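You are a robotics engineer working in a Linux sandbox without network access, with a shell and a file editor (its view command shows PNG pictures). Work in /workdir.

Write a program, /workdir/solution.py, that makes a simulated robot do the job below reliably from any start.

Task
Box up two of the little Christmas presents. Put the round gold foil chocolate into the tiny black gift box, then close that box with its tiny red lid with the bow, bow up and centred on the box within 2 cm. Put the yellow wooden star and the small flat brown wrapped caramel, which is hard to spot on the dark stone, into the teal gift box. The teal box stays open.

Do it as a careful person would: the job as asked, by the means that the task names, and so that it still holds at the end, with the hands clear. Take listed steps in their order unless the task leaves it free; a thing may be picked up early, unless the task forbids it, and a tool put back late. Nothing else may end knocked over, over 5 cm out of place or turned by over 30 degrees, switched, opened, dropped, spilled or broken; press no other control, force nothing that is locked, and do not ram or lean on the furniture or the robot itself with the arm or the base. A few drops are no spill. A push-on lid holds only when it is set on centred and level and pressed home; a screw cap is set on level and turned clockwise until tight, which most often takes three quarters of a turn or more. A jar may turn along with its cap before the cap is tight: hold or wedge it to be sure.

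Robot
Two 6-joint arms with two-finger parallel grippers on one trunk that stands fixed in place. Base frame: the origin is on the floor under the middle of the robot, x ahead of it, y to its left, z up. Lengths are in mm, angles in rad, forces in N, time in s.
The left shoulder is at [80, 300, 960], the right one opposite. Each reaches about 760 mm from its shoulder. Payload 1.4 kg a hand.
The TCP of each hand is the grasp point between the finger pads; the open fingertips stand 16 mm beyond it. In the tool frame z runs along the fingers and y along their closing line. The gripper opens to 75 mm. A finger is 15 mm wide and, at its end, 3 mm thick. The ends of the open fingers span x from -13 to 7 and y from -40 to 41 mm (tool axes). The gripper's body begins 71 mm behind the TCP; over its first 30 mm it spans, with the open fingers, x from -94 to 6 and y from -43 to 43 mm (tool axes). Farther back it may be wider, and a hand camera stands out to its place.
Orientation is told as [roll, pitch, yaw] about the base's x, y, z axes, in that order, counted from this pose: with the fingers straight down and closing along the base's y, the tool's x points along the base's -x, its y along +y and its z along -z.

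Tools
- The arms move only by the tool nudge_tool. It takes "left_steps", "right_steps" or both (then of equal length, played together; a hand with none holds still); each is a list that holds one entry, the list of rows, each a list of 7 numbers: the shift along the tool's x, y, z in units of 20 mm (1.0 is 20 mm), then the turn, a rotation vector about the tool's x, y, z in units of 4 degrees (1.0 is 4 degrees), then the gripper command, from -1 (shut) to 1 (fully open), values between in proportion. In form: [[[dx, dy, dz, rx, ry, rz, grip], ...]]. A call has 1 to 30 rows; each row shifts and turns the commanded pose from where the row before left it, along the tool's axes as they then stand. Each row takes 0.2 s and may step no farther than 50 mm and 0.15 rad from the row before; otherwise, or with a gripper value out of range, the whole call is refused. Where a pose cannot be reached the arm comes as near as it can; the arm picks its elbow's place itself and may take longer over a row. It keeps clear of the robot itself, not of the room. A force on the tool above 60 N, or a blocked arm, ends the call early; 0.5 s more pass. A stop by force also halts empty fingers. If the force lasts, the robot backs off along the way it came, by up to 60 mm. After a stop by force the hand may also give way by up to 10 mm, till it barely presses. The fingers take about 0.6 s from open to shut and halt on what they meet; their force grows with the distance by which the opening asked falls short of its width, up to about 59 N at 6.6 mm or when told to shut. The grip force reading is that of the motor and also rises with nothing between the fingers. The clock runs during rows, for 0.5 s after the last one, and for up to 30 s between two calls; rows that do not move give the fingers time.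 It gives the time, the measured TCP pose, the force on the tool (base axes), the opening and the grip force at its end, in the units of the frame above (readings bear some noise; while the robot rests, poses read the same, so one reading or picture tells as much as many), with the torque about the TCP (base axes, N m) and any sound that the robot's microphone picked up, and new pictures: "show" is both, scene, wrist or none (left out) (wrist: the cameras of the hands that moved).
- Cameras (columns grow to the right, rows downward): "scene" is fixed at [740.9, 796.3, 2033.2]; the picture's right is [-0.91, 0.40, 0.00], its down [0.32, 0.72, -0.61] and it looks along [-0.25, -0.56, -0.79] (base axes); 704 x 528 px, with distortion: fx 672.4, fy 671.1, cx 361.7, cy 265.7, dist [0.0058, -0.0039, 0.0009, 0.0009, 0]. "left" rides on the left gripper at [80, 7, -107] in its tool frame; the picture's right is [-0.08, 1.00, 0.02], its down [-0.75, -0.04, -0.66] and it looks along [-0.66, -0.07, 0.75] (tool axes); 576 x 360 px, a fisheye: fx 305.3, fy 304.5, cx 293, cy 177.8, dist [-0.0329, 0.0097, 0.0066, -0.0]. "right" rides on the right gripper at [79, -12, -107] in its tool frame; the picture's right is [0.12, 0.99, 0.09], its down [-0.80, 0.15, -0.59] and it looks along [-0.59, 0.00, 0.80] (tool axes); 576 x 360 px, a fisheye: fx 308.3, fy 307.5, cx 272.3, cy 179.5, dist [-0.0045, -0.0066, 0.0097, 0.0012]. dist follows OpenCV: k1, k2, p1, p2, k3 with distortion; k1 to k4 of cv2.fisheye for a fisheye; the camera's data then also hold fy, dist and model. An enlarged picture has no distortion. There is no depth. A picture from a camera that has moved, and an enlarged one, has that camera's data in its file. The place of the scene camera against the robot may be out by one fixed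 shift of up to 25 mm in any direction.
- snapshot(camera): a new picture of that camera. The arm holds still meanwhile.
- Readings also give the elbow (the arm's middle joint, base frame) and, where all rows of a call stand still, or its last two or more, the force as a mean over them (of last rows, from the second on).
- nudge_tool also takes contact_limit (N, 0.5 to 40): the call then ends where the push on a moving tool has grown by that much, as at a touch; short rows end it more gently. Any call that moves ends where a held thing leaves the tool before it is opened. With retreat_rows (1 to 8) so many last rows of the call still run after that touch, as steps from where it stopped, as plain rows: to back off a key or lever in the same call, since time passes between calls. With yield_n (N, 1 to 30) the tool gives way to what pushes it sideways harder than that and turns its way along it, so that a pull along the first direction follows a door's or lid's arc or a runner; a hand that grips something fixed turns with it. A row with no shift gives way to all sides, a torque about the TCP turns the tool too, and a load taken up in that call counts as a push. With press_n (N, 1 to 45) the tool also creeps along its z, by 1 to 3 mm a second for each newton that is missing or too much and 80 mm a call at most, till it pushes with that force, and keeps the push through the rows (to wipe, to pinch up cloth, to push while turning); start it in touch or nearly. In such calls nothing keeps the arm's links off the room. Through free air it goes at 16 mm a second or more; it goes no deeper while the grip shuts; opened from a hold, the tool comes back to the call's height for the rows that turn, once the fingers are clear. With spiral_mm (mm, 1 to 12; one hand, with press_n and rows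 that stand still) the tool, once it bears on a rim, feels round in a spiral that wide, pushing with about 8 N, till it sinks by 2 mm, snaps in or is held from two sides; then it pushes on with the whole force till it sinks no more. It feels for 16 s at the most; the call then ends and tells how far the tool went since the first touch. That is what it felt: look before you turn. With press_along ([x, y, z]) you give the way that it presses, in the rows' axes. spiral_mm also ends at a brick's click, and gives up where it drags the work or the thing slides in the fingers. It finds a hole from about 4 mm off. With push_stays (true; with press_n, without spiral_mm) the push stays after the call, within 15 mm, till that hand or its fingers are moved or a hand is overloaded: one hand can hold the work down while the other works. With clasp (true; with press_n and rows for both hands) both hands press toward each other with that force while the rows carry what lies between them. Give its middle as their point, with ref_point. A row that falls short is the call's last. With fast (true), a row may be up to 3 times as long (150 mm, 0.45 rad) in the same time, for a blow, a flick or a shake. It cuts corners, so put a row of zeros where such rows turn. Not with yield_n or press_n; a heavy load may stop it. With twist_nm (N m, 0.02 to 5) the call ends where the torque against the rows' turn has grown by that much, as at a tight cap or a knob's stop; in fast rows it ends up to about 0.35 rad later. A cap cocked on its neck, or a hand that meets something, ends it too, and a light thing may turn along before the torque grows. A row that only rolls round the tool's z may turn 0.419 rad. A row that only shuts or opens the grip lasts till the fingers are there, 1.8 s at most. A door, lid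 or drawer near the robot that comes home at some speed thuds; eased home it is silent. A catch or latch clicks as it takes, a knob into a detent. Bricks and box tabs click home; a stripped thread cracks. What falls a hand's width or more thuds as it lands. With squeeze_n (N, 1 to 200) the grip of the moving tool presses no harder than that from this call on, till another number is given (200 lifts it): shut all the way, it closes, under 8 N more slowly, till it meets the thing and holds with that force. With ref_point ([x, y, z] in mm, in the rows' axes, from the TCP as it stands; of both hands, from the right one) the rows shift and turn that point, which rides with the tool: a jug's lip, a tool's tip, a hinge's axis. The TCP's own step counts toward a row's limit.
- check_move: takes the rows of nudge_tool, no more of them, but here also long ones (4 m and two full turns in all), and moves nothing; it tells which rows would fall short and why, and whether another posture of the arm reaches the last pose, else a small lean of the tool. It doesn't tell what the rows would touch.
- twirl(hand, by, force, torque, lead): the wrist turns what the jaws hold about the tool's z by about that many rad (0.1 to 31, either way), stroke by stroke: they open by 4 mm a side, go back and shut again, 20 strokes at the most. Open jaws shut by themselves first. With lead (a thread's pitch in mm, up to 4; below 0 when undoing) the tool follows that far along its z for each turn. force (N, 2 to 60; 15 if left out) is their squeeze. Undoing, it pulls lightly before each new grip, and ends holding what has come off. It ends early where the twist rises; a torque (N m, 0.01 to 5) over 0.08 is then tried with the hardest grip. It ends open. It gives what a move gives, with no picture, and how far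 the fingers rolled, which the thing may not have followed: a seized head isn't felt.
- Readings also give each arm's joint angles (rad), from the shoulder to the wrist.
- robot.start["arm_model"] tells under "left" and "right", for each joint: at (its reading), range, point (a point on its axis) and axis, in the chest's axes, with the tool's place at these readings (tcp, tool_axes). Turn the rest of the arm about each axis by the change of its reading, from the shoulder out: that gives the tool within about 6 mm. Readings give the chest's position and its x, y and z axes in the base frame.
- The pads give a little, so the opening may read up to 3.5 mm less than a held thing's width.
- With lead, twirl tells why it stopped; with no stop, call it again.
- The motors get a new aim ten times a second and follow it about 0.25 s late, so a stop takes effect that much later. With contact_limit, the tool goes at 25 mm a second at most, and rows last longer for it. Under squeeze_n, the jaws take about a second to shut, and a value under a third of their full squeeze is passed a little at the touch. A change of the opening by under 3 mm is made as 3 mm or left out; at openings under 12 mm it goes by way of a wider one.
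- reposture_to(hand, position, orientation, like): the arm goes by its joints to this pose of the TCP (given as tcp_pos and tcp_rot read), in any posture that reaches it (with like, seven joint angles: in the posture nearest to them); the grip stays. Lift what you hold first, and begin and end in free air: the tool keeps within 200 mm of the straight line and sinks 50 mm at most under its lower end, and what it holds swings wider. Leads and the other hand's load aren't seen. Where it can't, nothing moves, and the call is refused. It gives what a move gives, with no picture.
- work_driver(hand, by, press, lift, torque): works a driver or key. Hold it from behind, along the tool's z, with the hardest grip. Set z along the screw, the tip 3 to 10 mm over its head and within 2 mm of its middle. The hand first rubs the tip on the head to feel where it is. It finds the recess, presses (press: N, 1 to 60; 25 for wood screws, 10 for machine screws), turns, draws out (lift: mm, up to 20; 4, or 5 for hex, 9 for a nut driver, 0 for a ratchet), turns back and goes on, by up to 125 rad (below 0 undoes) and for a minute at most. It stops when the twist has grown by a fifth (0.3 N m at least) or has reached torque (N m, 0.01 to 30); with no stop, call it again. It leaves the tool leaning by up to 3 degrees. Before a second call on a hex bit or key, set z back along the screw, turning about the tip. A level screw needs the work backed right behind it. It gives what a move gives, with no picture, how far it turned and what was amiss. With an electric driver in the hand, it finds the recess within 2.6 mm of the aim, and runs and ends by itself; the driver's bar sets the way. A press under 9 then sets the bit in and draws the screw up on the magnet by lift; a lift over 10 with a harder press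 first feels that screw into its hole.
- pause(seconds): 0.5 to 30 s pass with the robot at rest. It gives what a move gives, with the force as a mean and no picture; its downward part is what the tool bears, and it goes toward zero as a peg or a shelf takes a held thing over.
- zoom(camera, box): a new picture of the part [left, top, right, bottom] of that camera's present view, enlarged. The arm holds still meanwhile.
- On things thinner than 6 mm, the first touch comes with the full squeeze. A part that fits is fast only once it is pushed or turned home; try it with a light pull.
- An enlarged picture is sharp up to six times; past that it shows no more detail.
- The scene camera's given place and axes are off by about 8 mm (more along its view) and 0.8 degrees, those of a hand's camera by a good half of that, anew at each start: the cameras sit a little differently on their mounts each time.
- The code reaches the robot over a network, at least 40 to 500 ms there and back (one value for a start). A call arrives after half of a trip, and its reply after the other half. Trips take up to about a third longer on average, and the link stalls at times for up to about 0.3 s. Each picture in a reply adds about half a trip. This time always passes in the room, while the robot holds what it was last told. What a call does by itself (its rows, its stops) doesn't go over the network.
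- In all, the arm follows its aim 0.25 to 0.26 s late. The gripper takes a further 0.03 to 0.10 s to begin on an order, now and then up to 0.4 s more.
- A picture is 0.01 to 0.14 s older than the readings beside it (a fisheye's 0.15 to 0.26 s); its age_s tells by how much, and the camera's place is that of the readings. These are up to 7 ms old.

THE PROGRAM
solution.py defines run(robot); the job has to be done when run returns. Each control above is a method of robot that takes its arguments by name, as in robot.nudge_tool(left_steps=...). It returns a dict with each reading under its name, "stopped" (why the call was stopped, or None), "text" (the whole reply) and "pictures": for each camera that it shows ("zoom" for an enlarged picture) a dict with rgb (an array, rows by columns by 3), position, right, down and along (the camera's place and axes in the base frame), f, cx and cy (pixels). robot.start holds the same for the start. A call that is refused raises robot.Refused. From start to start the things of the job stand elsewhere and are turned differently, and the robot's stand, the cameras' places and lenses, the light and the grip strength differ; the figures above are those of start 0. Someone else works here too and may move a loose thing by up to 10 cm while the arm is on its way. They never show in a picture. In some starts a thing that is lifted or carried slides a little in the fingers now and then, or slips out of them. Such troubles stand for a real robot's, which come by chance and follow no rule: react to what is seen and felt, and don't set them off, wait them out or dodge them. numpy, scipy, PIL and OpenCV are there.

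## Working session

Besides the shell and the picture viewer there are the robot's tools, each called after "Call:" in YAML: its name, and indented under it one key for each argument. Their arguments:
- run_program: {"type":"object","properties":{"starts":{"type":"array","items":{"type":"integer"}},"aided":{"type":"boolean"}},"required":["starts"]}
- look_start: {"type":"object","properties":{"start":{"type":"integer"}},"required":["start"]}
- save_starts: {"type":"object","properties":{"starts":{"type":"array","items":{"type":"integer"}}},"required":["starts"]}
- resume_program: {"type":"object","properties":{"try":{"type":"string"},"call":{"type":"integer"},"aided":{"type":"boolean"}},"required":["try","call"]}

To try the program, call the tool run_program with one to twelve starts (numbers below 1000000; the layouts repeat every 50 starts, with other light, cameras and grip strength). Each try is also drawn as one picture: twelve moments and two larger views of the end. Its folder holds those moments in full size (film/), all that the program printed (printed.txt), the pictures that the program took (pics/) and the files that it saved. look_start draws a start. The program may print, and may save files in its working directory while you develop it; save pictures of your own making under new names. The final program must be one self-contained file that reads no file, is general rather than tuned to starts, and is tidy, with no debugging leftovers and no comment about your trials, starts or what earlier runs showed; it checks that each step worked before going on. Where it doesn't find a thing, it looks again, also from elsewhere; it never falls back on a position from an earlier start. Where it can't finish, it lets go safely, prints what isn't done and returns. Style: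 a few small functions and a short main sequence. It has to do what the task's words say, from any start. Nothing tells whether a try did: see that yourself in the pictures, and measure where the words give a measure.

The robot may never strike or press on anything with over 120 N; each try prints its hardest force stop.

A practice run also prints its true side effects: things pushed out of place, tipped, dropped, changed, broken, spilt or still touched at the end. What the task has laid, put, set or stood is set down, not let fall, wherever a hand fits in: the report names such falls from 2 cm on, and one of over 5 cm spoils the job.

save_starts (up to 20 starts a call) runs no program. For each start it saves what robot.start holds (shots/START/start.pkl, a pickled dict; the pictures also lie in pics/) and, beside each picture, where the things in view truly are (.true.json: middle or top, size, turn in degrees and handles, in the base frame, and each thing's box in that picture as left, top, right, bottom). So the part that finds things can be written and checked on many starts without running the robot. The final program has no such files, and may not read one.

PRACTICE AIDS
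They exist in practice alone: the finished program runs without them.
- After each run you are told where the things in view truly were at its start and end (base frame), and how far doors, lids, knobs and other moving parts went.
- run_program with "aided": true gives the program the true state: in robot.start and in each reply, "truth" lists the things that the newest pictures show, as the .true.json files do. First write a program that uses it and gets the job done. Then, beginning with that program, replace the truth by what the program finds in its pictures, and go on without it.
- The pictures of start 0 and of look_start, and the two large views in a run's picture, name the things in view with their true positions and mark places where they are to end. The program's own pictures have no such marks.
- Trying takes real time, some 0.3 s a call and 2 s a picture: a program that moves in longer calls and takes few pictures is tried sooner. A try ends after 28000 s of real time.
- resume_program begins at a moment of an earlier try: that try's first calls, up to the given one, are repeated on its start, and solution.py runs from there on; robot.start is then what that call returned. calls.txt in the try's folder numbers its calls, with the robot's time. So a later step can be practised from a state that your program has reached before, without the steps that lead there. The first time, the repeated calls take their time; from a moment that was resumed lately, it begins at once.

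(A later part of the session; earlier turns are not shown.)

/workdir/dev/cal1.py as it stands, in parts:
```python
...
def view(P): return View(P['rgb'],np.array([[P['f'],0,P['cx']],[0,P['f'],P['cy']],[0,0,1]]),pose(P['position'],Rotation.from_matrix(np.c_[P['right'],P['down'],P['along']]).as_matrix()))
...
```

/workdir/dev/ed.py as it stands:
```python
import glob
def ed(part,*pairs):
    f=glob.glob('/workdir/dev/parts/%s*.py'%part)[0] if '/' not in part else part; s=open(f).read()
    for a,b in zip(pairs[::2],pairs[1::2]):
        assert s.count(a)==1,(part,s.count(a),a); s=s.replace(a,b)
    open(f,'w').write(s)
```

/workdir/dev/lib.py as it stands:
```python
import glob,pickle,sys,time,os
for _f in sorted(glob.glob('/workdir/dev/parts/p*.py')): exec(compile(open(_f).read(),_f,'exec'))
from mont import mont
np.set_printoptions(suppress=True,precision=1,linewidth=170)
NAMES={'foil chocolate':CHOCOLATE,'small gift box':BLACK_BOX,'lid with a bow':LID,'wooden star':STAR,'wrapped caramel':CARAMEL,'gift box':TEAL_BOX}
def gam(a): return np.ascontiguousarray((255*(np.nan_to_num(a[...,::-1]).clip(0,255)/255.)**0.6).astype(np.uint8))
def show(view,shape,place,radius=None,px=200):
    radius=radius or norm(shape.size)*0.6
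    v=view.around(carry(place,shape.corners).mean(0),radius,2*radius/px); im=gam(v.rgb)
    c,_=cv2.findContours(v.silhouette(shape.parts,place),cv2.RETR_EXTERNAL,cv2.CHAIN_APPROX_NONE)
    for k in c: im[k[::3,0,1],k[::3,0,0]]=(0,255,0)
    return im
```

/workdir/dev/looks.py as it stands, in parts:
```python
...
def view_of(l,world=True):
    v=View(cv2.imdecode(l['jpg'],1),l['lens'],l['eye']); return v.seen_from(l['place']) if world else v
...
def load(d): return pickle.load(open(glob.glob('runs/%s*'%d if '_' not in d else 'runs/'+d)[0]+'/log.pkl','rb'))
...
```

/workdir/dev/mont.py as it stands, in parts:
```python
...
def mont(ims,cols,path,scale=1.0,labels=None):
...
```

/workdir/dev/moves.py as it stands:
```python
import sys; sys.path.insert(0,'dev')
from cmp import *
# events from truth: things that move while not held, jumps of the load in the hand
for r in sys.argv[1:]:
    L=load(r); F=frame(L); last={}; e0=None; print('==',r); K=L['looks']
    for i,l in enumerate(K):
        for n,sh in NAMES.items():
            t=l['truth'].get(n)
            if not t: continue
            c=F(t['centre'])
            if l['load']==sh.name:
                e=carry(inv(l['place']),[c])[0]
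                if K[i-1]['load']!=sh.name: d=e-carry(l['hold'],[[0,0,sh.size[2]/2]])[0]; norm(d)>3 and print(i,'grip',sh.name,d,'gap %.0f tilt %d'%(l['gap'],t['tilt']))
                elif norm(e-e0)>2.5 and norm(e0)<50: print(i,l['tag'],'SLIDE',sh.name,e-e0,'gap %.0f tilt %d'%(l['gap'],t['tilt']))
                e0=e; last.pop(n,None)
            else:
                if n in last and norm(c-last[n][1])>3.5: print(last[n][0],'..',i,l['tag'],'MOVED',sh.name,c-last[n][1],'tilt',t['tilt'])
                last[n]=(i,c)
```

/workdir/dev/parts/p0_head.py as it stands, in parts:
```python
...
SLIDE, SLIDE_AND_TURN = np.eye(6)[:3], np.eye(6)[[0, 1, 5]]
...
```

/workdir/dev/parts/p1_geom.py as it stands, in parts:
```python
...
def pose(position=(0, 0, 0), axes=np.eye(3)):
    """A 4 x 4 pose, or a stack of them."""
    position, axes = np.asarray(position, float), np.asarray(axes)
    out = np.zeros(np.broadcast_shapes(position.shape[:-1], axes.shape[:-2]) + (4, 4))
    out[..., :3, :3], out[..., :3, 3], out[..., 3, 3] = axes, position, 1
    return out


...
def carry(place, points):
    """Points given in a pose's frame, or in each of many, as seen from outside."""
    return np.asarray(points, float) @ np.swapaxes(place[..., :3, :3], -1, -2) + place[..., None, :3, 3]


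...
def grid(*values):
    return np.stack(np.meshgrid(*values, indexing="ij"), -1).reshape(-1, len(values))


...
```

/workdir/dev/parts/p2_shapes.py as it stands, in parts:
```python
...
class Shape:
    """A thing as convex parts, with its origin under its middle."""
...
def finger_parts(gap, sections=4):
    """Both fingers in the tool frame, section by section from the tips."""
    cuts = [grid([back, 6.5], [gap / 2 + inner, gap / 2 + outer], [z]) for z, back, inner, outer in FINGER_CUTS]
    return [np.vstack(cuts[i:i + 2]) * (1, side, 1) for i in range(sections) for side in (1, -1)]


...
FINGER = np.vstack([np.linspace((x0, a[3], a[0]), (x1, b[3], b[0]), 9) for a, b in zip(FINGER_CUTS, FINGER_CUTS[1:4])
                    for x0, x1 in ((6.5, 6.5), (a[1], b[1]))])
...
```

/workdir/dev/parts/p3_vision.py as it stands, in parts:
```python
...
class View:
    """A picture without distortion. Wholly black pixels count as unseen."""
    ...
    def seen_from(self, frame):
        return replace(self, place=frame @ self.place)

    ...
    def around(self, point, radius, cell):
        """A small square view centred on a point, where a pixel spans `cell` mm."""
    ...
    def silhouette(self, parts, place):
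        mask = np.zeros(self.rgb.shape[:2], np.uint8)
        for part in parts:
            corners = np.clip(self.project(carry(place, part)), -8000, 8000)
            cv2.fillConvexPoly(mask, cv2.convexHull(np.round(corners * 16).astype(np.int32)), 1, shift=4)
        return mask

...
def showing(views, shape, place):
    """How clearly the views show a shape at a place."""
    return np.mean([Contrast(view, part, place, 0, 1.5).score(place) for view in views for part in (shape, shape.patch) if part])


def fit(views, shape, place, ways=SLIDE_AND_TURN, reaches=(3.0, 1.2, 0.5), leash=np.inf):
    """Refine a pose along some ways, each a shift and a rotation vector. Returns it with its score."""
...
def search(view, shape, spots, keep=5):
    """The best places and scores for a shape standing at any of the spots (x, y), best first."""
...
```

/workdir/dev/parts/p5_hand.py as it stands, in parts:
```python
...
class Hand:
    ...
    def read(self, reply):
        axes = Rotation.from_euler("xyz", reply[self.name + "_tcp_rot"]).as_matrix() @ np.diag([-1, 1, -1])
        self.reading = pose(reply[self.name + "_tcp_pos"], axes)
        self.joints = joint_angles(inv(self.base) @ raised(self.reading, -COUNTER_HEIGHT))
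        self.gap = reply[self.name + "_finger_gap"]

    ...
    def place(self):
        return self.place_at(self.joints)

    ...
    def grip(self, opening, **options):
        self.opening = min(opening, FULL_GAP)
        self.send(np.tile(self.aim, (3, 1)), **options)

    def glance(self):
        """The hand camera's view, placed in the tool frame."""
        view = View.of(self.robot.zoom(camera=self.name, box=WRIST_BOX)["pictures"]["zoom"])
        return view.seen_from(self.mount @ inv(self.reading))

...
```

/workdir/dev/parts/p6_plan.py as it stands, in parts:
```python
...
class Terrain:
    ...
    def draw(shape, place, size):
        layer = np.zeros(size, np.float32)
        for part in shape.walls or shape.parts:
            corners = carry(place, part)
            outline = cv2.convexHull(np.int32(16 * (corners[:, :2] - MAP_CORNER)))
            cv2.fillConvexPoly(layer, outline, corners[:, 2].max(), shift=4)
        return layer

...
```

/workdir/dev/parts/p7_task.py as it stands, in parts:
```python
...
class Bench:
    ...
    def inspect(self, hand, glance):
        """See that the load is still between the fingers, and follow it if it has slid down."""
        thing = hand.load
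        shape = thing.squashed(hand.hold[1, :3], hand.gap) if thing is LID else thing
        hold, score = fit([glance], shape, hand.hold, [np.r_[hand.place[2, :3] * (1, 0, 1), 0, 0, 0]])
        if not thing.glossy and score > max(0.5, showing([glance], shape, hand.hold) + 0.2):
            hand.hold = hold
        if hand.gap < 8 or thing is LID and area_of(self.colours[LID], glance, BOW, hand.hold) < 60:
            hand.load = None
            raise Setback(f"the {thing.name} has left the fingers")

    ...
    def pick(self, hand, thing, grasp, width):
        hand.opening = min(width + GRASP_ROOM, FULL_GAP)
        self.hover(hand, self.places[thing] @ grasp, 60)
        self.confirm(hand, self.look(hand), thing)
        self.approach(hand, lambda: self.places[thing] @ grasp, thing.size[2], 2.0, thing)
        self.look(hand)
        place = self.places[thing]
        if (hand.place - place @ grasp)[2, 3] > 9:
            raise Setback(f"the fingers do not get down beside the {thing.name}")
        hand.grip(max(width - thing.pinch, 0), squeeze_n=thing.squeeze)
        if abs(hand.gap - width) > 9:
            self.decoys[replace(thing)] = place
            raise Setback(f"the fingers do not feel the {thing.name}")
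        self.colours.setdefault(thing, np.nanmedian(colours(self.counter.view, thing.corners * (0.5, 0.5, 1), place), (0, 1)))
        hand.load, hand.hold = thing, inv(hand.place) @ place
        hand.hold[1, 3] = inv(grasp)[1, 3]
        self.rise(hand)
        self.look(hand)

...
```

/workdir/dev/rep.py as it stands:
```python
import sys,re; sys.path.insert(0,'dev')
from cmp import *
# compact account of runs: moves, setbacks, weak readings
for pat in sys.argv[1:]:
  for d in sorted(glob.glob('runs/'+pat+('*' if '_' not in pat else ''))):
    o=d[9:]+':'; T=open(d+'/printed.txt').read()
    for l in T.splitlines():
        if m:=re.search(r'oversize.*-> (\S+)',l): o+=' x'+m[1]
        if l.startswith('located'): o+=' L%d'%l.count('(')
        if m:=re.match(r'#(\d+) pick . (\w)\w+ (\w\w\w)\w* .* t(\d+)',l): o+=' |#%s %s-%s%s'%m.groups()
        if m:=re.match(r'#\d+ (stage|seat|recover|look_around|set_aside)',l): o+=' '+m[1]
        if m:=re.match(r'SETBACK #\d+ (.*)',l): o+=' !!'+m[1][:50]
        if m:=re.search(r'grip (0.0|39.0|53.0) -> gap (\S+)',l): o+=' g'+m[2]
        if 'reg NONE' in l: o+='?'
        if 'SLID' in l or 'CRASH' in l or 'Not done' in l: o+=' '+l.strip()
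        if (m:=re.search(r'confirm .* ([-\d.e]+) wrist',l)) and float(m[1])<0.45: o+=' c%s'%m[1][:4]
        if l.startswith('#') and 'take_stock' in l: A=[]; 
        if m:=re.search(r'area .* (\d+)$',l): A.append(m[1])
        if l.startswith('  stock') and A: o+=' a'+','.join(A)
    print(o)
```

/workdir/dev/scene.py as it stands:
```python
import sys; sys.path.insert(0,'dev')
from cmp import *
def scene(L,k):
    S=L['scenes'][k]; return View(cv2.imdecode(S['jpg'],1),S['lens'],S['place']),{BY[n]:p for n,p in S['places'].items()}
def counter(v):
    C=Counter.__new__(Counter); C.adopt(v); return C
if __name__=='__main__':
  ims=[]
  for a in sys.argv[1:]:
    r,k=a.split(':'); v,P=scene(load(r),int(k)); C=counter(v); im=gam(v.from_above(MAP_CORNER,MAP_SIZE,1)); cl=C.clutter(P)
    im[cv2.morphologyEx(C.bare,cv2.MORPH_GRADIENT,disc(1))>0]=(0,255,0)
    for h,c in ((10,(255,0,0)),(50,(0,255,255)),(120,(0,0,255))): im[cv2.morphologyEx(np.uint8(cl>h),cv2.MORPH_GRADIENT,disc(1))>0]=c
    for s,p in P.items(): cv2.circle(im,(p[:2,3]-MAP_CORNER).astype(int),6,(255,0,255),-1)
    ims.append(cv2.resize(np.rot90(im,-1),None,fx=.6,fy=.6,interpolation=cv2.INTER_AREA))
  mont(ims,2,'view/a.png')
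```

```bash
cd /workdir && python dev/rep.py 024 | sed 's/the fingers do not feel the/nofeel/g; s/has left the fingers/left/g; s/ recover//g; s/L6 L6 L6//' ; python dev/moves.py 024_start5 024_start10 024_start13 024_start19 | cut -c1-170; grep -h "plan_move" runs/024_start13/printed.txt | tail -7 | cut -c30-140
```

```text
start10:  x1.03 |#39 r-cho41 c0.43? g22.6 seat !!the chocolate left |#73 r-cho41? c0.43? g22.6 seat |#121 r-lid46 g53.0 SLID lid [1.5 0.  1.3] seat |#170 l-sta28 g43.7 seat??? |#215 r-car36 g28.2 seat???
start13:  x1.03 |#38 r-cho52 g22.4 seat |#80 r-lid52 g38.8 seat |#122 l-sta35 g43.9 seat??? |#172 r-car41 c0.43 g28.2 stage |#214 l-car28 g37.7 !!nofeel caramel !!the left arm stopped: out of reach |#245 l-car28 g23.5 !!the caramel left |#276 l-car28 g32.3 !!the caramel left |#310 l-car28 g28.9 !!the caramel left |#344 l-car28 g26.2 !!the caramel left |#378 l-car28 g37.7 !!nofeel caramel Not done: the caramel is not in the teal box.
start16:  x1.02 |#39 r-cho35 g22.6 seat |#78 l-lid35 g37.7 stage |#122 r-lid28 g38.5 seat |#165 r-sta20 g43.7 stage |#201 l-sta35 g43.7 seat??? |#259 l-car28 g29.2 seat????
start18:  x1.01 |#39 l-cho41 g20.7 seat |#87 l-lid52 g37.8 stage SLID lid [1.8 0.  1.4] |#127 l-lid52 g51.6 seat |#169 r-sta46? g43.8 stage |#213 l-sta52?? g44.4 seat??? |#255 l-car29 g27.6 seat???
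start19:  x1.02 |#35 r-cho35 g32.8 !!nofeel chocolate |#68 r-cho35 g36.0 !!nofeel chocolate |#99 r-cho41 g22.3 seat |#144 l-lid28 g52.2 stage |#185 r-lid35 g38.2 seat |#233 r-lid28 g39.2 seat !!the black box is not where it was c0.03 set_aside stage |#281 r-lid36 !!the right hand does not line up |#314 r-lid22 g54.4 seat !!the lid left |#345 r-lid30 g52.2 !!the lid left |#375 r-lid30 g51.8 seat !!the lid left |#407 r-sta52 g44.3 stage |#444 l-sta35 !!the star is not where it was c-0.0 a0 |#460 l-sta35 g43.9 SLID star [-1.6  0.  -2.1] seat??? |#508 r-car35 g37.8 !!nofeel caramel |#539 r-car41 g29.2 stage |#582 l-car28 g28.8 seat??? Not done: the lid is not on the black box.
start22:  x1.02 |#39 r-cho28 g22.3 seat |#83 r-lid41 g38.8 seat |#127 l-sta52 g44.0 stage |#166 l-sta35 g43.5 stage |#211 l-sta28 g44.4 seat??? |#259 l-car52 g29.1 seat???
start31: L5 L5 L5 x1.02 |#36 r-cho28 g21.9 stage |#78 l-cho35 g22.8 seat |#126 r-lid41 g52.9 stage |#170 l-lid41 g53.0 seat |#218 r-sta28 g43.5 stage |#260 l-sta52?? g43.7 seat??? |#302 l-car36 g26.9 seat???
start5:  x1.02 |#38 r-cho51 g21.8 seat |#81 l-lid28 g52.6 stage |#124 r-lid52 g52.3 seat |#169 r-sta46 g43.7 stage |#207 l-sta35 g43.7 seat??? |#255 l-car28 !!the caramel is not where it was c0.32 |#278 l-car28 c0.32 g29.2 seat? !!the caramel left a747
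== 024_start5
16 .. 17 pick MOVED black box [4. 3. 0.] tilt 0
24 .. 25 pick MOVED star [-12.7 -96.1   0. ] tilt 0
39 grip star [-1.7  4.7  0.8] gap 44 tilt 4
47 grip star [ 3.  -0.4 -2.4] gap 44 tilt 2
48 seat SLIDE star [ 2.4 -5.7 -3.5] gap 44 tilt 36
59 seat SLIDE caramel [ 3.1 -3.6 -4.2] gap 28 tilt 34
60 seat SLIDE caramel [68.6 14.8 41.4] gap 0 tilt 0
== 024_start10
13 seat SLIDE chocolate [ 262.   136.  -153.2] gap 0 tilt 0
21 seat SLIDE chocolate [ 1.   1.8 -1.6] gap 23 tilt 5
41 grip star [ 3.5  0.9 -0.4] gap 44 tilt 3
49 grip caramel [-6.  -4.9 -3.8] gap 28 tilt 2
== 024_start13
30 grip star [-4.5  2.7  2.5] gap 44 tilt 1
31 seat SLIDE star [ 9.3 12.7 -4.1] gap 44 tilt 36
33 .. 34 pick MOVED teal box [-0.1  9.   0. ] tilt 0
46 .. 47 pick MOVED caramel [-5.2 27.   0. ] tilt 0
49 .. 50 touch_down MOVED caramel [-6.   4.9  0. ] tilt 0
51 grip caramel [-2.7 29.8 13.3] gap 0 tilt 0
56 grip caramel [ 5.8 86.4  6.1] gap 4 tilt 0
61 grip caramel [ 4.5 82.7  6.8] gap 2 tilt 0
66 grip caramel [ 4.  84.7  4.4] gap 0 tilt 0
== 024_start19
24 .. 25 pick MOVED black box [ 1. -7.  0.] tilt 0
47 .. 48 touch_down MOVED chocolate [ 2.  2. 32.] tilt 3
47 .. 48 touch_down MOVED black box [ 2.  2. 32.] tilt 3
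48 grip lid [-1.3 -1.5  2.7] gap 37 tilt 10
48 .. 49 seat MOVED chocolate [-0. -3.  8.] tilt 4
48 .. 49 seat MOVED black box [-0. -3.  8.] tilt 4
49 .. 50 stage MOVED chocolate [-1.  1. -6.] tilt 3
49 .. 50 stage MOVED black box [-1.  1. -6.] tilt 3
51 .. 52 stage MOVED chocolate [  0.   1. -16.] tilt 1
51 .. 52 stage MOVED black box [ -1.   1. -16.] tilt 1
52 .. 53 pick MOVED chocolate [  0.   0. -18.] tilt 0
52 .. 53 pick MOVED black box [  0.   0. -18.] tilt 0
66 grip lid [ 36.1  -9.4 -15.3] gap 54 tilt 7
67 seat SLIDE lid [45.8 30.7 25.8] gap 54 tilt 7
72 grip lid [ 36.7  -8.1 -20.1] gap 52 tilt 7
77 grip lid [ 29.9  -5.9 -29.1] gap 52 tilt 7
78 seat SLIDE lid [52.  29.8 26.4] gap 52 tilt 7
83 grip star [-1.2  2.1  2.1] gap 44 tilt 1
93 grip star [-2.1  3.8  0.6] gap 44 tilt 3
94 seat SLIDE star [ 3.1  1.4 -0.8] gap 44 tilt 36
95 seat SLIDE star [-2.7 -3.2  0.4] gap 44 tilt 35
96 seat SLIDE star [-0.1  2.4  0.8] gap 44 tilt 34
115 seat SLIDE caramel [ 0.3 -4.9 -3. ] gap 29 tilt 37
116 seat SLIDE caramel [-0.9  5.1  1.7] gap 29 tilt 35
. caramel teal box . -> (right [-6.7 0.0 18.3 y180 t41] 26 [500.0 50.0 0.0 y11 t0])
. caramel teal box . -> (left [-5.1 0.0 19.2 y180 t28] 26 None)
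. caramel teal box . -> (left [-5.1 0.0 19.2 y180 t28] 26 None)
. caramel teal box . -> (left [-5.1 0.0 19.2 y180 t28] 26 None)
. caramel teal box . -> (left [-5.1 0.0 19.2 y180 t28] 26 None)
. caramel teal box . -> (left [-5.1 0.0 19.2 y180 t28] 26 None)
. caramel teal box . -> (left [-5.1 0.0 19.2 y180 t28] 26 None)
```

```bash
cd /workdir && sed -n '/#35 pick/,/recover/p' runs/024_start19/printed.txt | cut -c1-110; grep mount runs/024_start19/printed.txt; sed -n '/#185 pick/,/#233 pick/p' runs/024_start19/printed.txt | sed -n '/release/,$p'| grep -v "search [tsc]" | cut -c1-210; sed -n '/#172 pick/,/#276 pick/p' runs/024_start13/printed.txt | sed -n '/release/,$p' | grep -v "search [tsl]\|stock\|plan_move\|Setback\|confirm" | cut -c1-110 | head -40; python dev/looks.py 024_start19 70 266 11 12 47 ; cp view/a.png view/b.png; python dev/looks.py 024_start13 110 266 46 50 55; python - <<'E'
import cv2,numpy as np
cv2.imwrite('/workdir/view/a.png',np.hstack([cv2.imread('/workdir/view/%s.png'%k) for k in 'ba']))
E
```

```text
#35 pick . right chocolate [-5.2 -3.0 18.8 y-150 t35] 23
      look8 [466.5 -53.3 81.9 y-139 t42] reg 78 [-0.  -2.4 -1.3]
    confirm chocolate 0.62 wrist 0.71
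      look9 [473.5 -48.9 53.5 y-140 t39] reg 70 [-0.4 -0.3 -0.4]
      look10 [474.5 -48.5 52.0 y-139 t39] reg 69 [ 0.2 -0.2  0.1]
      look11 [473.0 -47.7 44.6 y-140 t38] reg 62 [ 0.2 -0.2 -0. ]
    confirm chocolate 0.639 wrist 0.74
#46 touch_down . right [471.1 -48.7 18.8 y-140 t35]
      look12 [470.6 -48.8 22.5 y-140 t35] reg 51 [-0.5 -0.1  0.1]
    grip 0.0 -> gap 32.8 force 4.4 [470.3 -48.2 22.3 y-140 t34]
SETBACK #56 the fingers do not feel the chocolate
Setback: the fingers do not feel the chocolate
#56 recover .
mount left [ 7.9  5.9 -9.1]
mount right [1.9 3.8 0.5]
#221 release . right 20 39
    grip 58.2 -> gap 58.3 force 0.1 [519.7 -332.8 48.1 y-162 t35]
      look43 [518.0 -333.3 76.7 y-161 t38] reg 94 [-0.2 -0.5 -0.1]
#225 take_stock .
    search lid (([533.3 -374.5 0.0 y-6 t0] 0.584) ([538.4 -374.5 0.0 y140 t0] 0.449))
  stock teal box[676.0 81.1 0.0 y17 t0] star[696.1 -277.7 0.0 y-33 t0] lid[522.5 -329.9 27.0 y-6 t0] black box[524.1 -333.1 0.0 y18 t0] chocolate*[523.0 -325.1 0.0 y-94 t0] caramel[541.3 -44.5 0.0 y40 t0]
    plan_move (left right) . . lid black box . -> (right [-5.1 0.0 19.2 y180 t28] 44 None)
#233 pick . right lid [-5.1 0.0 19.2 y180 t28] 44
#200 release . right 15 45
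    grip 43.2 -> gap 43.2 force 0.1 [495.0 44.0 19.7 y-167 t41]
    search chocolate (([533.8 60.6 0.0 y17 t0] 0.448) ([533.5 60.5 0.0 y16 t0] 0.443))
    search caramel (([500.9 48.9 0.0 y18 t0] 0.773) ([500.8 48.9 0.0 y18 t0] 0.771))
#214 pick . left caramel [-5.1 0.0 19.2 y180 t28] 26
      look43 [496.2 51.6 78.6 y-160 t33] reg 70 [ 3.3  2.5 -2.2]
      look44 [499.9 49.3 56.2 y-161 t32] reg 55 [0.8 0.5 0.1]
      look45 [497.0 45.3 45.5 y-162 t31] reg 58 [ 0.2 -0.3 -0.2]
#223 touch_down . left [496.0 47.2 19.2 y-162 t28]
      look46 [495.8 45.5 24.8 y-162 t30] reg 42 [-1.3 -1.1  0.8]
    grip 0.0 -> gap 37.7 force 4.1 [495.8 45.5 24.8 y-162 t30]
SETBACK #231 the fingers do not feel the caramel
#231 recover .
SETBACK #232 the left arm stopped: out of reach
    grip 58.2 -> gap 58.1 force 0.1 [171.1 -472.6 98.5 y123 t0]
    search chocolate (([714.8 -252.5 0.0 y5 t0] 0.381) ([598.6 -446.1 0.0 y-15 t0] 0.378))
#245 pick . left caramel [-5.1 0.0 19.2 y180 t28] 26
      look47 [489.0 54.9 51.2 y-160 t32] reg 53 [ 0.8  0.7 -0.5]
      look48 [500.6 47.5 53.9 y-160 t31] reg 51 [ 0.4  0.6 -0.2]
      look49 [496.7 46.3 46.4 y-161 t31] reg 53 [ 0.   0.2 -0.3]
#254 touch_down . left [496.0 47.2 19.2 y-162 t28]
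      look50 [501.9 42.9 25.5 y-161 t30] reg 34 [-0.5 -0.7  0.3]
    grip 0.0 -> gap 23.5 force 3.5 [499.3 48.7 24.6 y-162 t30]
SETBACK #262 the caramel has left the fingers
#262 recover .
    grip 15.0 -> gap 15.0 force 0.0 [486.0 53.5 36.0 y-162 t29]
    grip 73.1 -> gap 73.4 force 0.1 [171.3 -472.2 98.9 y123 t0]
    search chocolate (([470.9 95.2 0.0 y0 t0] 0.434) ([716.3 -248.5 0.0 y1 t0] 0.387))
#276 pick . left caramel [-5.1 0.0 19.2 y180 t28] 26
```

View /workdir/view/a.png

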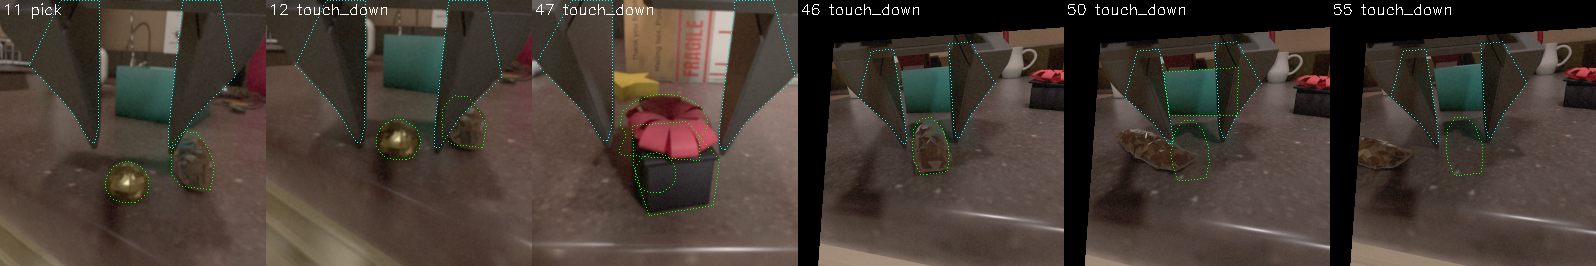

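```bash
cd /workdir && python - <<'E'
import glob,re
for d in sorted(glob.glob('runs/02[34]*')):
    T=open(d+'/printed.txt').read(); o={'l':[],'r':[]}
    for m in re.finditer(r'#(\d+) touch_down \. (\w)\w+ \[\S+ \S+ (\S+) \S+ t(\d+)\]\n +look\d+ \[\S+ \S+ (\S+) .*\n +grip \S+ -> gap (\S+)',T):
        o[m[2]].append('%.0f/%s'%(float(m[5])-float(m[3]),m[4]))
    M=re.findall(r'mount \w+ (.*)',T)
    print(d[5:],'L',re.sub(' +',' ',M[0]),*o['l'][:5],'R',re.sub(' +',' ',M[1]),*o['r'][:6])
E
grep -n "" runs/024_start13/calls.txt | sed -n 224,233p | cut -d: -f2 | tr '\n' ';'
```

```text
023_start0 L [ 5.1 -0.6 4.3] 1/20 -0/29 1/41 R [ 5.7 -4.1 3.8] 2/22 2/20 2/28
023_start1 L [ 6. 3.5 -0.3] 1/28 -0/52 0/35 R [ 3.5 -3.5 6.4] 1/50 -1/52 2/41
023_start32 L [13.8 4.7 -2.5] 0/28 R [ 4.8 2.2 -0.2] 1/22 2/20 2/41
023_start37 L [-2.4 3.1 1.9] -1/28 -0/37 R [-2.8 -4.5 7.2] 1/28 0/20
023_start4 L [-5.6 0.7 3.8] -1/29 0/35 R [3.5 0.4 8.8] 2/20 2/28
023_start5 L [-5.2 2.5 5.1] 1/36 2/28 R [-2.8 -1.5 7.9] 6/49 -1/48 2/55 1/46 1/46 1/46
023_start6 L [ 2.8 -0.4 -5.5] -1/41 0/46 -2/29 -0/46 R [-0.9 -2.8 3.5] 2/28 3/20
023_start7 L [-4.8 -2.1 16.5] 1/41 1/20 R [10.5 1.2 -8.6] 2/41 2/41
023_start8 L [ 6.6 -3.2 -1.7] 1/35 -2/20 -1/20 R [-3.6 2.8 10.7] 3/20 3/20 -2/20 3/20
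023_start9 L [ 2.5 -8.3 1.2] 2/41 3/35 R [ 0.4 -3.9 4.1] 2/28 3/35
024_start10 L [-1.5 0.2 -1. ] 1/28 R [-1.5 -5.2 4.2] 1/41 1/41 1/46 3/36
024_start13 L [ 6.5 -1.5 7.8] 6/35 6/28 6/28 6/28 6/28 R [-3.3 -0. -0.6] -2/52 1/52 1/41
024_start16 L [ 2.9 -1.6 12.6] 1/35 2/35 1/28 R [ 4.1 2.1 -3.2] 0/35 -2/28 1/20
024_start18 L [ 4.7 -0.9 3.1] 1/41 0/52 0/52 -1/52 3/29 R [-7.1 2.8 12.1] 1/46
024_start19 L [ 7.9 5.9 -9.1] 1/28 2/35 1/28 R [1.9 3.8 0.5] 4/35 4/35 4/41 4/35 -2/28 7/22
024_start22 L [ 5.7 -0.9 -0.3] 1/52 2/35 4/28 1/52 R [ 3.3 -6.8 -0.8] 1/28 1/41
024_start31 L [-0.8 2.9 9.1] 2/35 2/41 0/52 4/36 R [-0.5 -0.3 3.7] 3/28 2/41 3/28
024_start5 L [-5.2 2.5 5.1] 1/28 1/35 2/28 R [-2.8 -1.5 8. ] 0/51 1/52 0/46
224 299.2 s nudge_tool;225 300.4 s nudge_tool;226 301.4 s nudge_tool;227 302.5 s nudge_tool;228 303.5 s nudge_tool;229 304.5 s nudge_tool;230 304.6 s zoom;231 310.9 s nudge_tool;232 312.4 s nudge_tool;233 313.9 s nudge_tool;
```

```bash
cd /workdir && cat > dev/fing2.py <<'E'
import sys,re; sys.path.insert(0,'dev')
from scene import *
ims=[]
for a in sys.argv[1:]:
    r,h=a.split(':'); L=load(r); K=[l for l in L['looks'][:8] if l['hand'][0]==h]
    m=np.array(re.search(r'mount %s\w+ \[(.*)\]'%h,open('runs/%s/printed.txt'%r).read())[1].split(),float)
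    V=[view_of(l,False) for l in K]; V[0]=V[0].seen_from(pose(m)); S=Shape('f',finger_parts(K[0]['gap'],2),(-2,-1,0))
    print(a,[round(l['gap'],1) for l in K],*[(fit([v],S,pose(),SLIDE,(3.,1.2,.6))[0][:3,3],'%.2f'%showing([v],S,pose())) for v in V])
    for v in V[:2]:
        im=gam(v.rgb); draw(im,v,S.parts,pose(),(0,255,0)); ims.append(cv2.resize(im[130:450,40:536],(400,258),interpolation=cv2.INTER_AREA))
mont(ims,4,'view/a.png')
E
python dev/fing2.py 024_start13:l 024_start19:r
```

```text
024_start13:l [75.1, 75.1, 75.1, 75.1] (array([-1.5,  0.1,  5.4]), '0.49') (array([-9.7, -0.6,  2.8]), '0.20') (array([ 1.1,  0.6, -1.9]), '0.29') (array([ 1. ,  0.6, -1.5]), '0.37')
024_start19:r [74.9, 74.9, 74.9, 74.9] (array([-0. ,  0.1, -0.1]), '0.54') (array([-0.8,  0.1,  3.5]), '0.46') (array([-2. , -0.2,  3.8]), '0.26') (array([ 3. , -0.6,  6. ]), '0.29')
```

View /workdir/view/a.png

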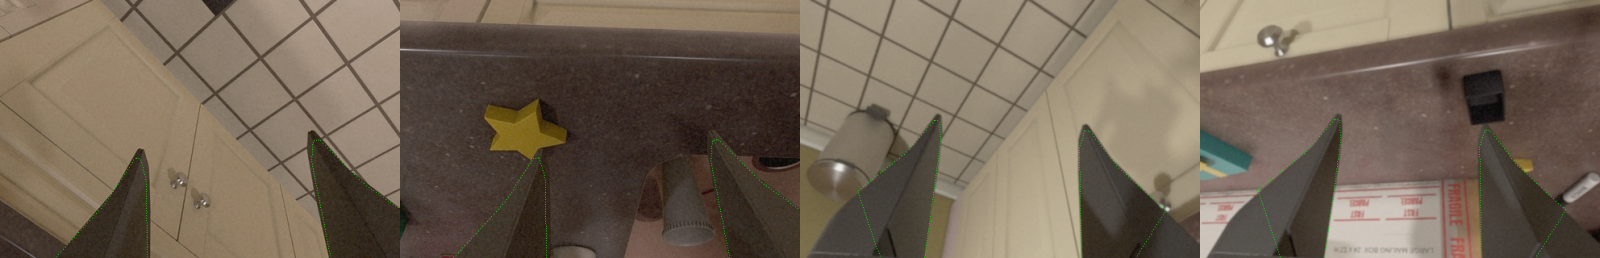

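```bash
cd /workdir && cat > dev/fing3.py <<'E'
import sys,re; sys.path.insert(0,'dev')
from scene import *
if not os.path.exists('dev/fing.pkl'):
    D=[];seen=set()
    for d in sorted(glob.glob('runs/02[2-9]*'))[::-1]:
        if d[9:] in seen: continue
        seen.add(d[9:]); L=load(d[5:])
        for l in L['looks'][:2]:
            m=np.array(re.search(r'mount %s \[(.*)\]'%l['hand'],open(d+'/printed.txt').read())[1].split(),float)
            v=view_of(l,False); D.append((d[14:]+l['hand'][0],v.rgb,v.lens,v.place,l['gap'],m))
    pickle.dump(D,open('dev/fing.pkl','wb'))
D=[(n,View(a,b,c),g,m) for n,a,b,c,g,m in pickle.load(open('dev/fing.pkl','rb'))]
if __name__=='__main__':
  ims=[]
  for n,v,g,m in D:
    if n in sys.argv[1:]:
        v=v.seen_from(pose(m))
        for s in (-1,1):
            w=v.around(np.array([-3,s*41,0]),28,56/400); im=gam(w.rgb*1.5); draw(im,w,finger_parts(g,2),pose(),(0,255,0)); ims.append(im)
  mont(ims,4,'view/a.png'); print(len(D))
E
python dev/fing3.py 19r 37l
```

```text
38
```

View /workdir/view/a.png

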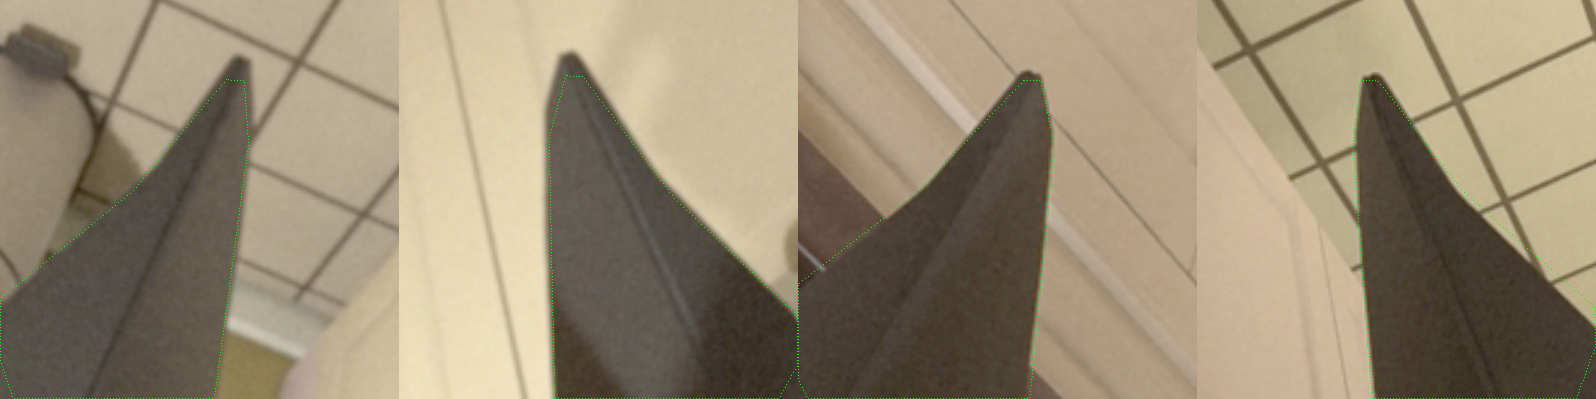

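```bash
cd /workdir && python - <<'E'
import sys; sys.path.insert(0,'dev')
from ed import ed
ed('p5','''        fingers = Shape("fingers", finger_parts(self.gap, 2), (-2, -1, 0))
        self.mount = inv(fit([self.glance()], fingers, pose(), SLIDE, (3.0, 3.0, 1.2, 0.6))[0]) @ self.mount
''','''        glance = self.glance()
        for _ in range(3):
            self.mount = pose(mount_error(glance.seen_from(self.mount), self.gap)) @ self.mount
''','''def oversize(fixes):''','''def mount_error(view, gap):
    """The shift of a hand's camera that puts its lines of sight through both dark fingertips."""
    rows, offsets = [], []
    for tip in grid([-3], [-gap / 2 - 1, gap / 2 + 1], [16]):
        wide, narrow = view.around(tip, 24, 0.125), view.around(tip, 9, 0.125)
        drawn = cv2.GaussianBlur(np.float32(narrow.silhouette(finger_parts(gap), pose())), (0, 0), 3)
        likeness = cv2.matchTemplate(np.nan_to_num(wide.rgb.sum(2)), drawn, cv2.TM_CCOEFF_NORMED)
        ray = wide.place[:3, :3] @ inv(wide.lens) @ np.r_[cv2.minMaxLoc(likeness)[2] + narrow.lens[:2, 2], 1]
        rows.append(np.cross(np.eye(3), ray))
        offsets.append(rows[-1] @ (tip - view.place[:3, 3]))
    return np.linalg.lstsq(np.vstack(rows), np.concatenate(offsets), rcond=None)[0]


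def oversize(fixes):''')
ed('p2','def finger_parts(gap, sections=4):','def finger_parts(gap, sections=4):')
E
cat > dev/fing4.py <<'E'
import sys; sys.path.insert(0,'dev')
from fing3 import *
ims=[];M=[];o=''
for n,v,g,m in D:
    s=np.zeros(3)
    for _ in range(3): d=mount_error(v.seen_from(pose(s)),g); s+=d
    M.append(s@v.place[:3,:3]); up=np.array([-np.sin(.55),0,-np.cos(.55)])
    o+='%s %.1f; '%(n,(s-m)@up)+('UNSTABLE ' if norm(d)>.4 else '')
    for k in (-1,1):
        w=v.seen_from(pose(s)).around(np.array([-3,k*41,6]),18,36/80); im=gam(w.rgb*1.5); draw(im,w,finger_parts(g,2),pose(),(0,255,0)); ims.append(im)
print(o); M=np.array(M); print('cam axes mean',M.mean(0),'sd',M.std(0),'L',M[::2].mean(0),'R',M[1::2].mean(0)); mont(ims,20,'view/a.png')
P=np.array([v.place[:3,3]+v.place[:3,:3]@m for (n,v,g,_),m in zip(D,M)]); print(P[::2].mean(0),P[::2].std(0),P[1::2].mean(0),P[1::2].std(0))
P=np.array([v.place[:3,3] for (n,v,g,_),m in zip(D,M)]); print('given',P[::2].mean(0),P[::2].std(0),P[1::2].mean(0),P[1::2].std(0))
E
python dev/fing4.py
```

```text
5l 2.1; 5r 1.5; 31l 2.4; 31r 2.7; 22l 2.6; 22r 2.0; 19l 1.0; 19r 4.1; UNSTABLE 18l 1.6; 18r 3.4; 16l 1.5; 16r -1.3; 13l 6.4; 13r 1.1; 10l 1.4; 10r 1.6; 9l 3.2; 9r 3.6; 8l -3.0; 8r 3.7; 7l 2.3; 7r 1.6; 6l -2.2; 6r 3.2; 4l -0.5; 4r 2.8; 37l 0.3; 37r 1.3; 32l 0.8; 32r 2.8; 1l -0.8; 1r 1.2; 0l 0.9; 0r 2.5; 2l 1.6; 2r 4.4; 11l 2.1; 11r 3.6; 
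cam axes mean [-0.1 -1.7  1. ] sd [3.2 3.3 6.1] L [ 0.5 -2.6  0.9] R [-0.6 -0.7  1.1]
[  82.5    9.  -102.2] [6.2 3.4 6. ] [  83.4   -8.  -103.1] [4.7 4.4 4. ]
given [  81.1    8.3 -104.6] [2.7 3.1 1.8] [  83.7   -7.4 -104.3] [2.9 3.6 2.2]
```

View /workdir/view/a.png

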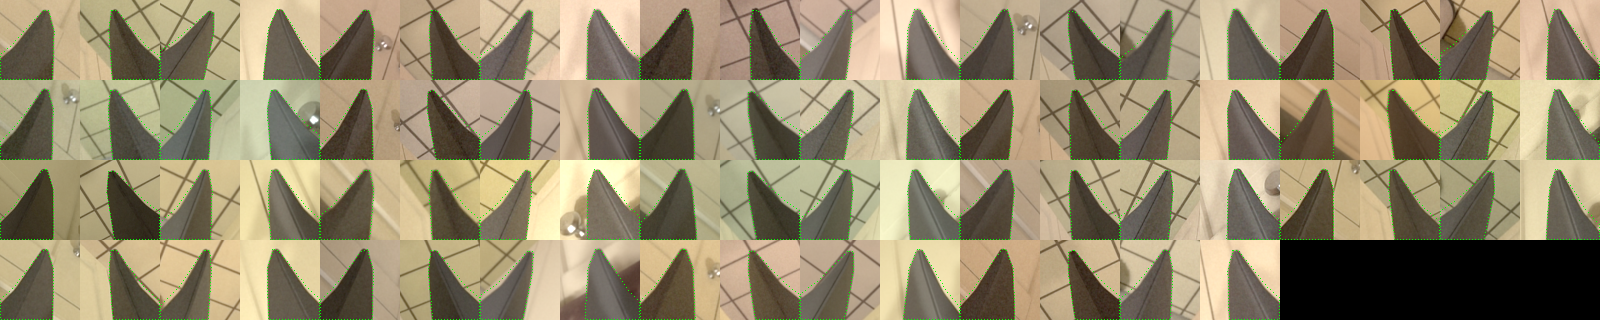

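```bash
cd /workdir
sed -n '/#278 pick/,/recover/p' runs/024_start5/printed.txt | tail -12 | cut -c1-110; sed -n 288,303p runs/024_start5/calls.txt | tr '\n' ';'; echo; sed -n '/#39 pick/,/recover/p' runs/024_start10/printed.txt | tail -9 | cut -c1-110; sed -n 50,60p runs/024_start10/calls.txt | tr '\n' ';'; python dev/looks.py 024_start5 70 300 57 58 59 60
cat > solution.py <<'E'
def run(robot):
    print(robot.start["text"][:700])
    for rows in ([[0,0,0,0,0,0,0.4]]*3, [[0,0,0,0,0,0,0.4]]*3, [[-0.25,0,-0.44,0,0,0,0.4]]*6):
        r = robot.nudge_tool(left_steps=[rows])
        print(r["stopped"], r["left_tcp_pos"], r["left_ft_force"], r["left_finger_gap"], [l for l in r["text"].splitlines() if "reach" in l])
E
```

```text
#287 touch_down . left [502.8 3.6 19.2 y115 t28]
      look57 [501.6 1.6 20.9 y114 t28] reg 36 [-0.1 -0.3  0.6]
    grip 0.0 -> gap 29.2 force 9.8 [503.1 3.0 21.5 y114 t28]
      look58 [501.8 3.4 44.4 y114 t30] reg 42 [ 0.5  0.4 -1.3]
#296 seat . left teal box
    best_seat . left teal box -> [4.1 -8.4 33.7 y-178 t29]
      look59 [684.7 128.3 133.0 y-161 t63] reg NONE
    confirm teal box 0.752 wrist 0.35
    best_seat . left teal box -> [4.1 -8.4 33.6 y-178 t29]
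SETBACK #302 the caramel has left the fingers
Setback: the caramel has left the fingers
#302 recover .
288 391.6 s nudge_tool;289 392.6 s nudge_tool;290 393.6 s nudge_tool;291 394.6 s nudge_tool;292 395.6 s nudge_tool;293 395.7 s zoom;294 398.2 s nudge_tool;295 400.2 s nudge_tool;296 400.3 s zoom;297 406.4 s nudge_tool;298 406.5 s zoom;299 406.8 s zoom;300 409.7 s nudge_tool;301 410.5 s nudge_tool;302 410.6 s zoom;303 412.1 s nudge_tool;
#48 touch_down . right [483.2 -4.9 18.3 y-111 t41]
      look11 [482.4 -4.8 19.0 y-111 t41] reg NONE
    grip 0.0 -> gap 22.6 force 6.0 [482.6 -5.0 19.0 y-111 t41]
      look12 [482.8 -4.8 49.0 y-109 t44] reg 34 [-0.5  0.1  0.3]
#55 seat . right black box
    best_seat . right black box -> [-0.0 0.0 16.8 y-150 t0]
SETBACK #59 the chocolate has left the fingers
Setback: the chocolate has left the fingers
#59 recover .
50 62.2 s nudge_tool;51 63.2 s nudge_tool;52 63.3 s zoom;53 66.2 s nudge_tool;54 68.2 s nudge_tool;55 68.3 s zoom;56 71.3 s nudge_tool;57 77.9 s nudge_tool;58 79.3 s nudge_tool;59 79.3 s zoom;60 80.8 s nudge_tool;
```

View /workdir/view/a.png

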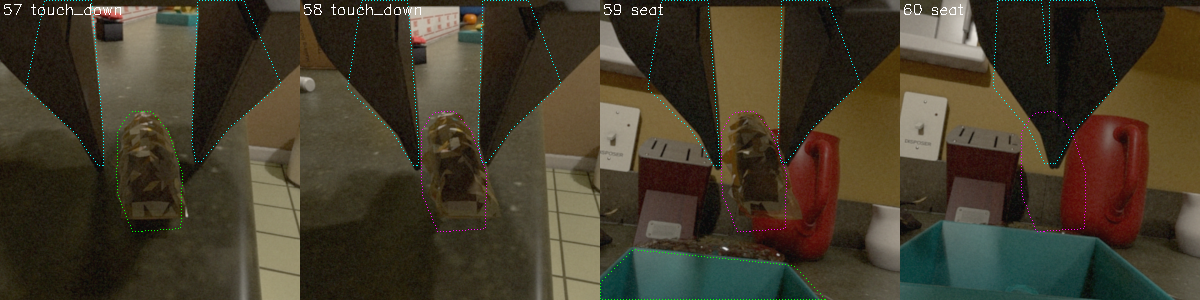

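Call:
resume_program:
  try: "024_start13"
  call: 231

```text
start 13: the program ran to its end; ended at 316 s after 3 calls; force stops 0; side effects: none; picture: runs/025_start13/film.png
truly, at the start (base frame, mm): foil chocolate middle [555.0, -206.0, 919.0], turned 67.0 degrees; small gift box middle [657.0, -79.0, 923.0], turned -124.0 degrees; lid with a bow middle [519.0, -402.0, 920.0], turned 146.0 degrees; wooden star middle [547.0, 307.0, 918.0], turned -6.0 degrees; gift box middle [702.0, 64.0, 941.0], turned -2.0 degrees; wrapped caramel middle [533.0, -57.0, 919.0], turned -19.0 degrees; front packing tape middle [739.0, -322.0, 995.0], turned -90.0 degrees; box lid middle [539.0, -692.0, 931.0], turned -95.0 degrees; marker pen middle [798.0, -124.0, 919.0], turned -100.0 degrees
truly, at the end (base frame, mm): foil chocolate middle [660.0, -79.0, 923.0], turned 49.0 degrees; small gift box middle [659.0, -78.0, 923.0], turned -122.0 degrees; lid with a bow middle [660.0, -76.0, 944.0], turned -122.0 degrees; wooden star middle [708.0, 78.0, 922.0], turned -83.0 degrees; gift box middle [702.0, 73.0, 941.0], turned 0.0 degrees; wrapped caramel middle [535.0, 59.0, 919.0], turned -58.0 degrees; top kitchen chest drawer middle [751.0, -25.0, 778.0], slid to 0.0 (shut 0.0, open 585.0); marker pen middle [798.0, -124.0, 919.0], turned -100.0 degrees; teaspoon middle [890.0, 42.0, 914.0], turned -149.0 degrees; marker cap middle [849.0, -135.0, 918.0], turned -100.0 degrees; second kitchen chest drawer middle [751.0, -25.0, 634.0], slid to 0.0 (shut 0.0, open 585.0); box lid middle [539.0, -692.0, 931.0], turned -95.0 degrees; fruit coaster middle [938.0, 145.0, 912.0], turned -106.0 degrees; front packing tape middle [739.0, -322.0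, 995.0], turned -90.0 degrees
truly, parts that move: top kitchen chest drawer slides from 0 (shut) to 585 (open) mm: 0 at the start, 0 to 0 on the way, 0 at the end; second kitchen chest drawer slides from 0 (shut) to 585 (open) mm: 0 at the start, 0 to 0 on the way, 0 at the end
time_s: 310.9
left_tcp_pos: [535.9, 49.7, 932.7]
left_tcp_rot: [-0.05, -0.559, 0.358]
left_ft_force: [-1.2, 0.1, 5.6]
left_mean force: [-2.65, 1.03, 5.63]
left_moment: [0.03, 0.11, 0.03]
left_finger_gap: 37.7
left_grip_force: 3.5
left_joint angles: [0.55, 0.855, 0.0, 0.831, 1.047, 1.967, 0.808]
left_elbow: [247.3, 186.0, 1133.1]
right_tcp_pos: [204.9, -460.4, 1008.1]
right_tcp_rot: [-0.014, -0.007, -1.007]
right_ft_force: [3.3, -0.9, 1.1]
right_mean force: [2.8, -1.66, 1.32]
right_moment: [-0.06, -0.05, -0.05]
right_finger_gap: 43.2
right_grip_force: 0.1
right_joint angles: [-0.857, -0.047, 0.0, 1.759, 1.424, 1.587, 0.15]
right_elbow: [64.8, -306.1, 1224.2]
left joints allow a turn about the
None [538.7, 45.7, 935.3] [6.0, -4.7, 3.5] 52.0 ["left hand out of reach, approached as far as the arm can: row 1 (row 1: the arm can't take that pose from this posture; short by 0.0 mm and 0.052 rad)"]
None [538.7, 45.7, 935.3] [6.6, -4.5, 3.1] 52.0 []
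None [528.3, 52.1, 970.9] [-2.9, 1.8, -1.9] 52.4 []
```

```bash
cd /workdir && cat > dev/gaps.py <<'E'
import sys,re; sys.path.insert(0,'dev')
from scene import *
for d in sorted(sum((glob.glob('runs/%s*'%p) for p in sys.argv[2:]),[])):
    K=load(d[5:])['looks']; o=''
    for i,l in enumerate(K):
        if l['load']==sys.argv[1]:
            if not K[i-1]['load']: o+=' | tip %.1f:'%carry(K[i-1]['place'],FINGER*(1,0,1))[:,2].min()
            o+=' %.1f'%l['gap']
    print(d[5:9]+d[14:],o)
E
python dev/gaps.py caramel 023 024; python dev/gaps.py chocolate 024; grep -n reposture -r dev/*.py | head -3 | cut -c1-220
```

```text
023_0  | tip 2.9: 27.6 27.6 27.6 27.6
023_1  | tip 2.2: 28.3 28.3 28.3 28.3 28.3
023_32  | tip 4.0: 28.2 28.2 28.2 28.2
023_37  | tip 7.4: 27.5 27.5 27.5 27.5
023_4  | tip 2.5: 27.6 27.6 27.6 27.6
023_5  | tip 4.3: 29.6 29.6 29.6 29.6
023_6  | tip 1.7: 29.6 29.6 29.6 29.6
023_7  | tip 3.5: 28.6 28.6 28.6 28.6
023_8  | tip 0.9: 23.2 23.2 23.2 23.2 23.2
023_9  | tip 5.3: 29.0 29.0 29.0 29.0
024_10  | tip 7.0: 28.2 28.2 28.2 28.2
024_13  | tip 3.1: 28.2 28.2 28.2 28.2 | tip 8.4: 0.0 | tip 7.8: 4.1 | tip 7.6: 1.7 | tip 7.9: 0.0
024_16  | tip 3.0: 29.2 29.2 29.2 29.2 29.2
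024_18  | tip 6.3: 27.6 27.6 27.6 27.6
024_19  | tip 5.4: 29.2 29.2 29.2 29.2 | tip 3.0: 28.8 28.8 28.8 28.8
024_22  | tip 6.4: 29.1 29.1 29.1 29.1
024_31  | tip 8.0: 26.9 26.9 26.9 26.9
024_5  | tip 3.7: 28.9 28.5 0.0
024_10  | tip 2.7: 22.6 0.0 | tip 2.9: 22.6 22.6 22.6 22.6
024_13  | tip 4.0: 22.4 22.4 22.4 22.4
024_16  | tip 2.4: 22.6 22.6 22.6 22.6
024_18  | tip 2.9: 20.7 20.7 20.7 20.7 20.7
024_19  | tip 5.6: 22.3 22.3 22.3 22.3
024_22  | tip 3.2: 22.3 22.3 22.3 22.3
024_31  | tip 5.0: 21.9 21.9 21.9 21.9 | tip 4.0: 22.8 22.8 22.8 22.8 22.8
024_5  | tip 6.1: 21.8 21.8 21.8 21.8 21.8
```

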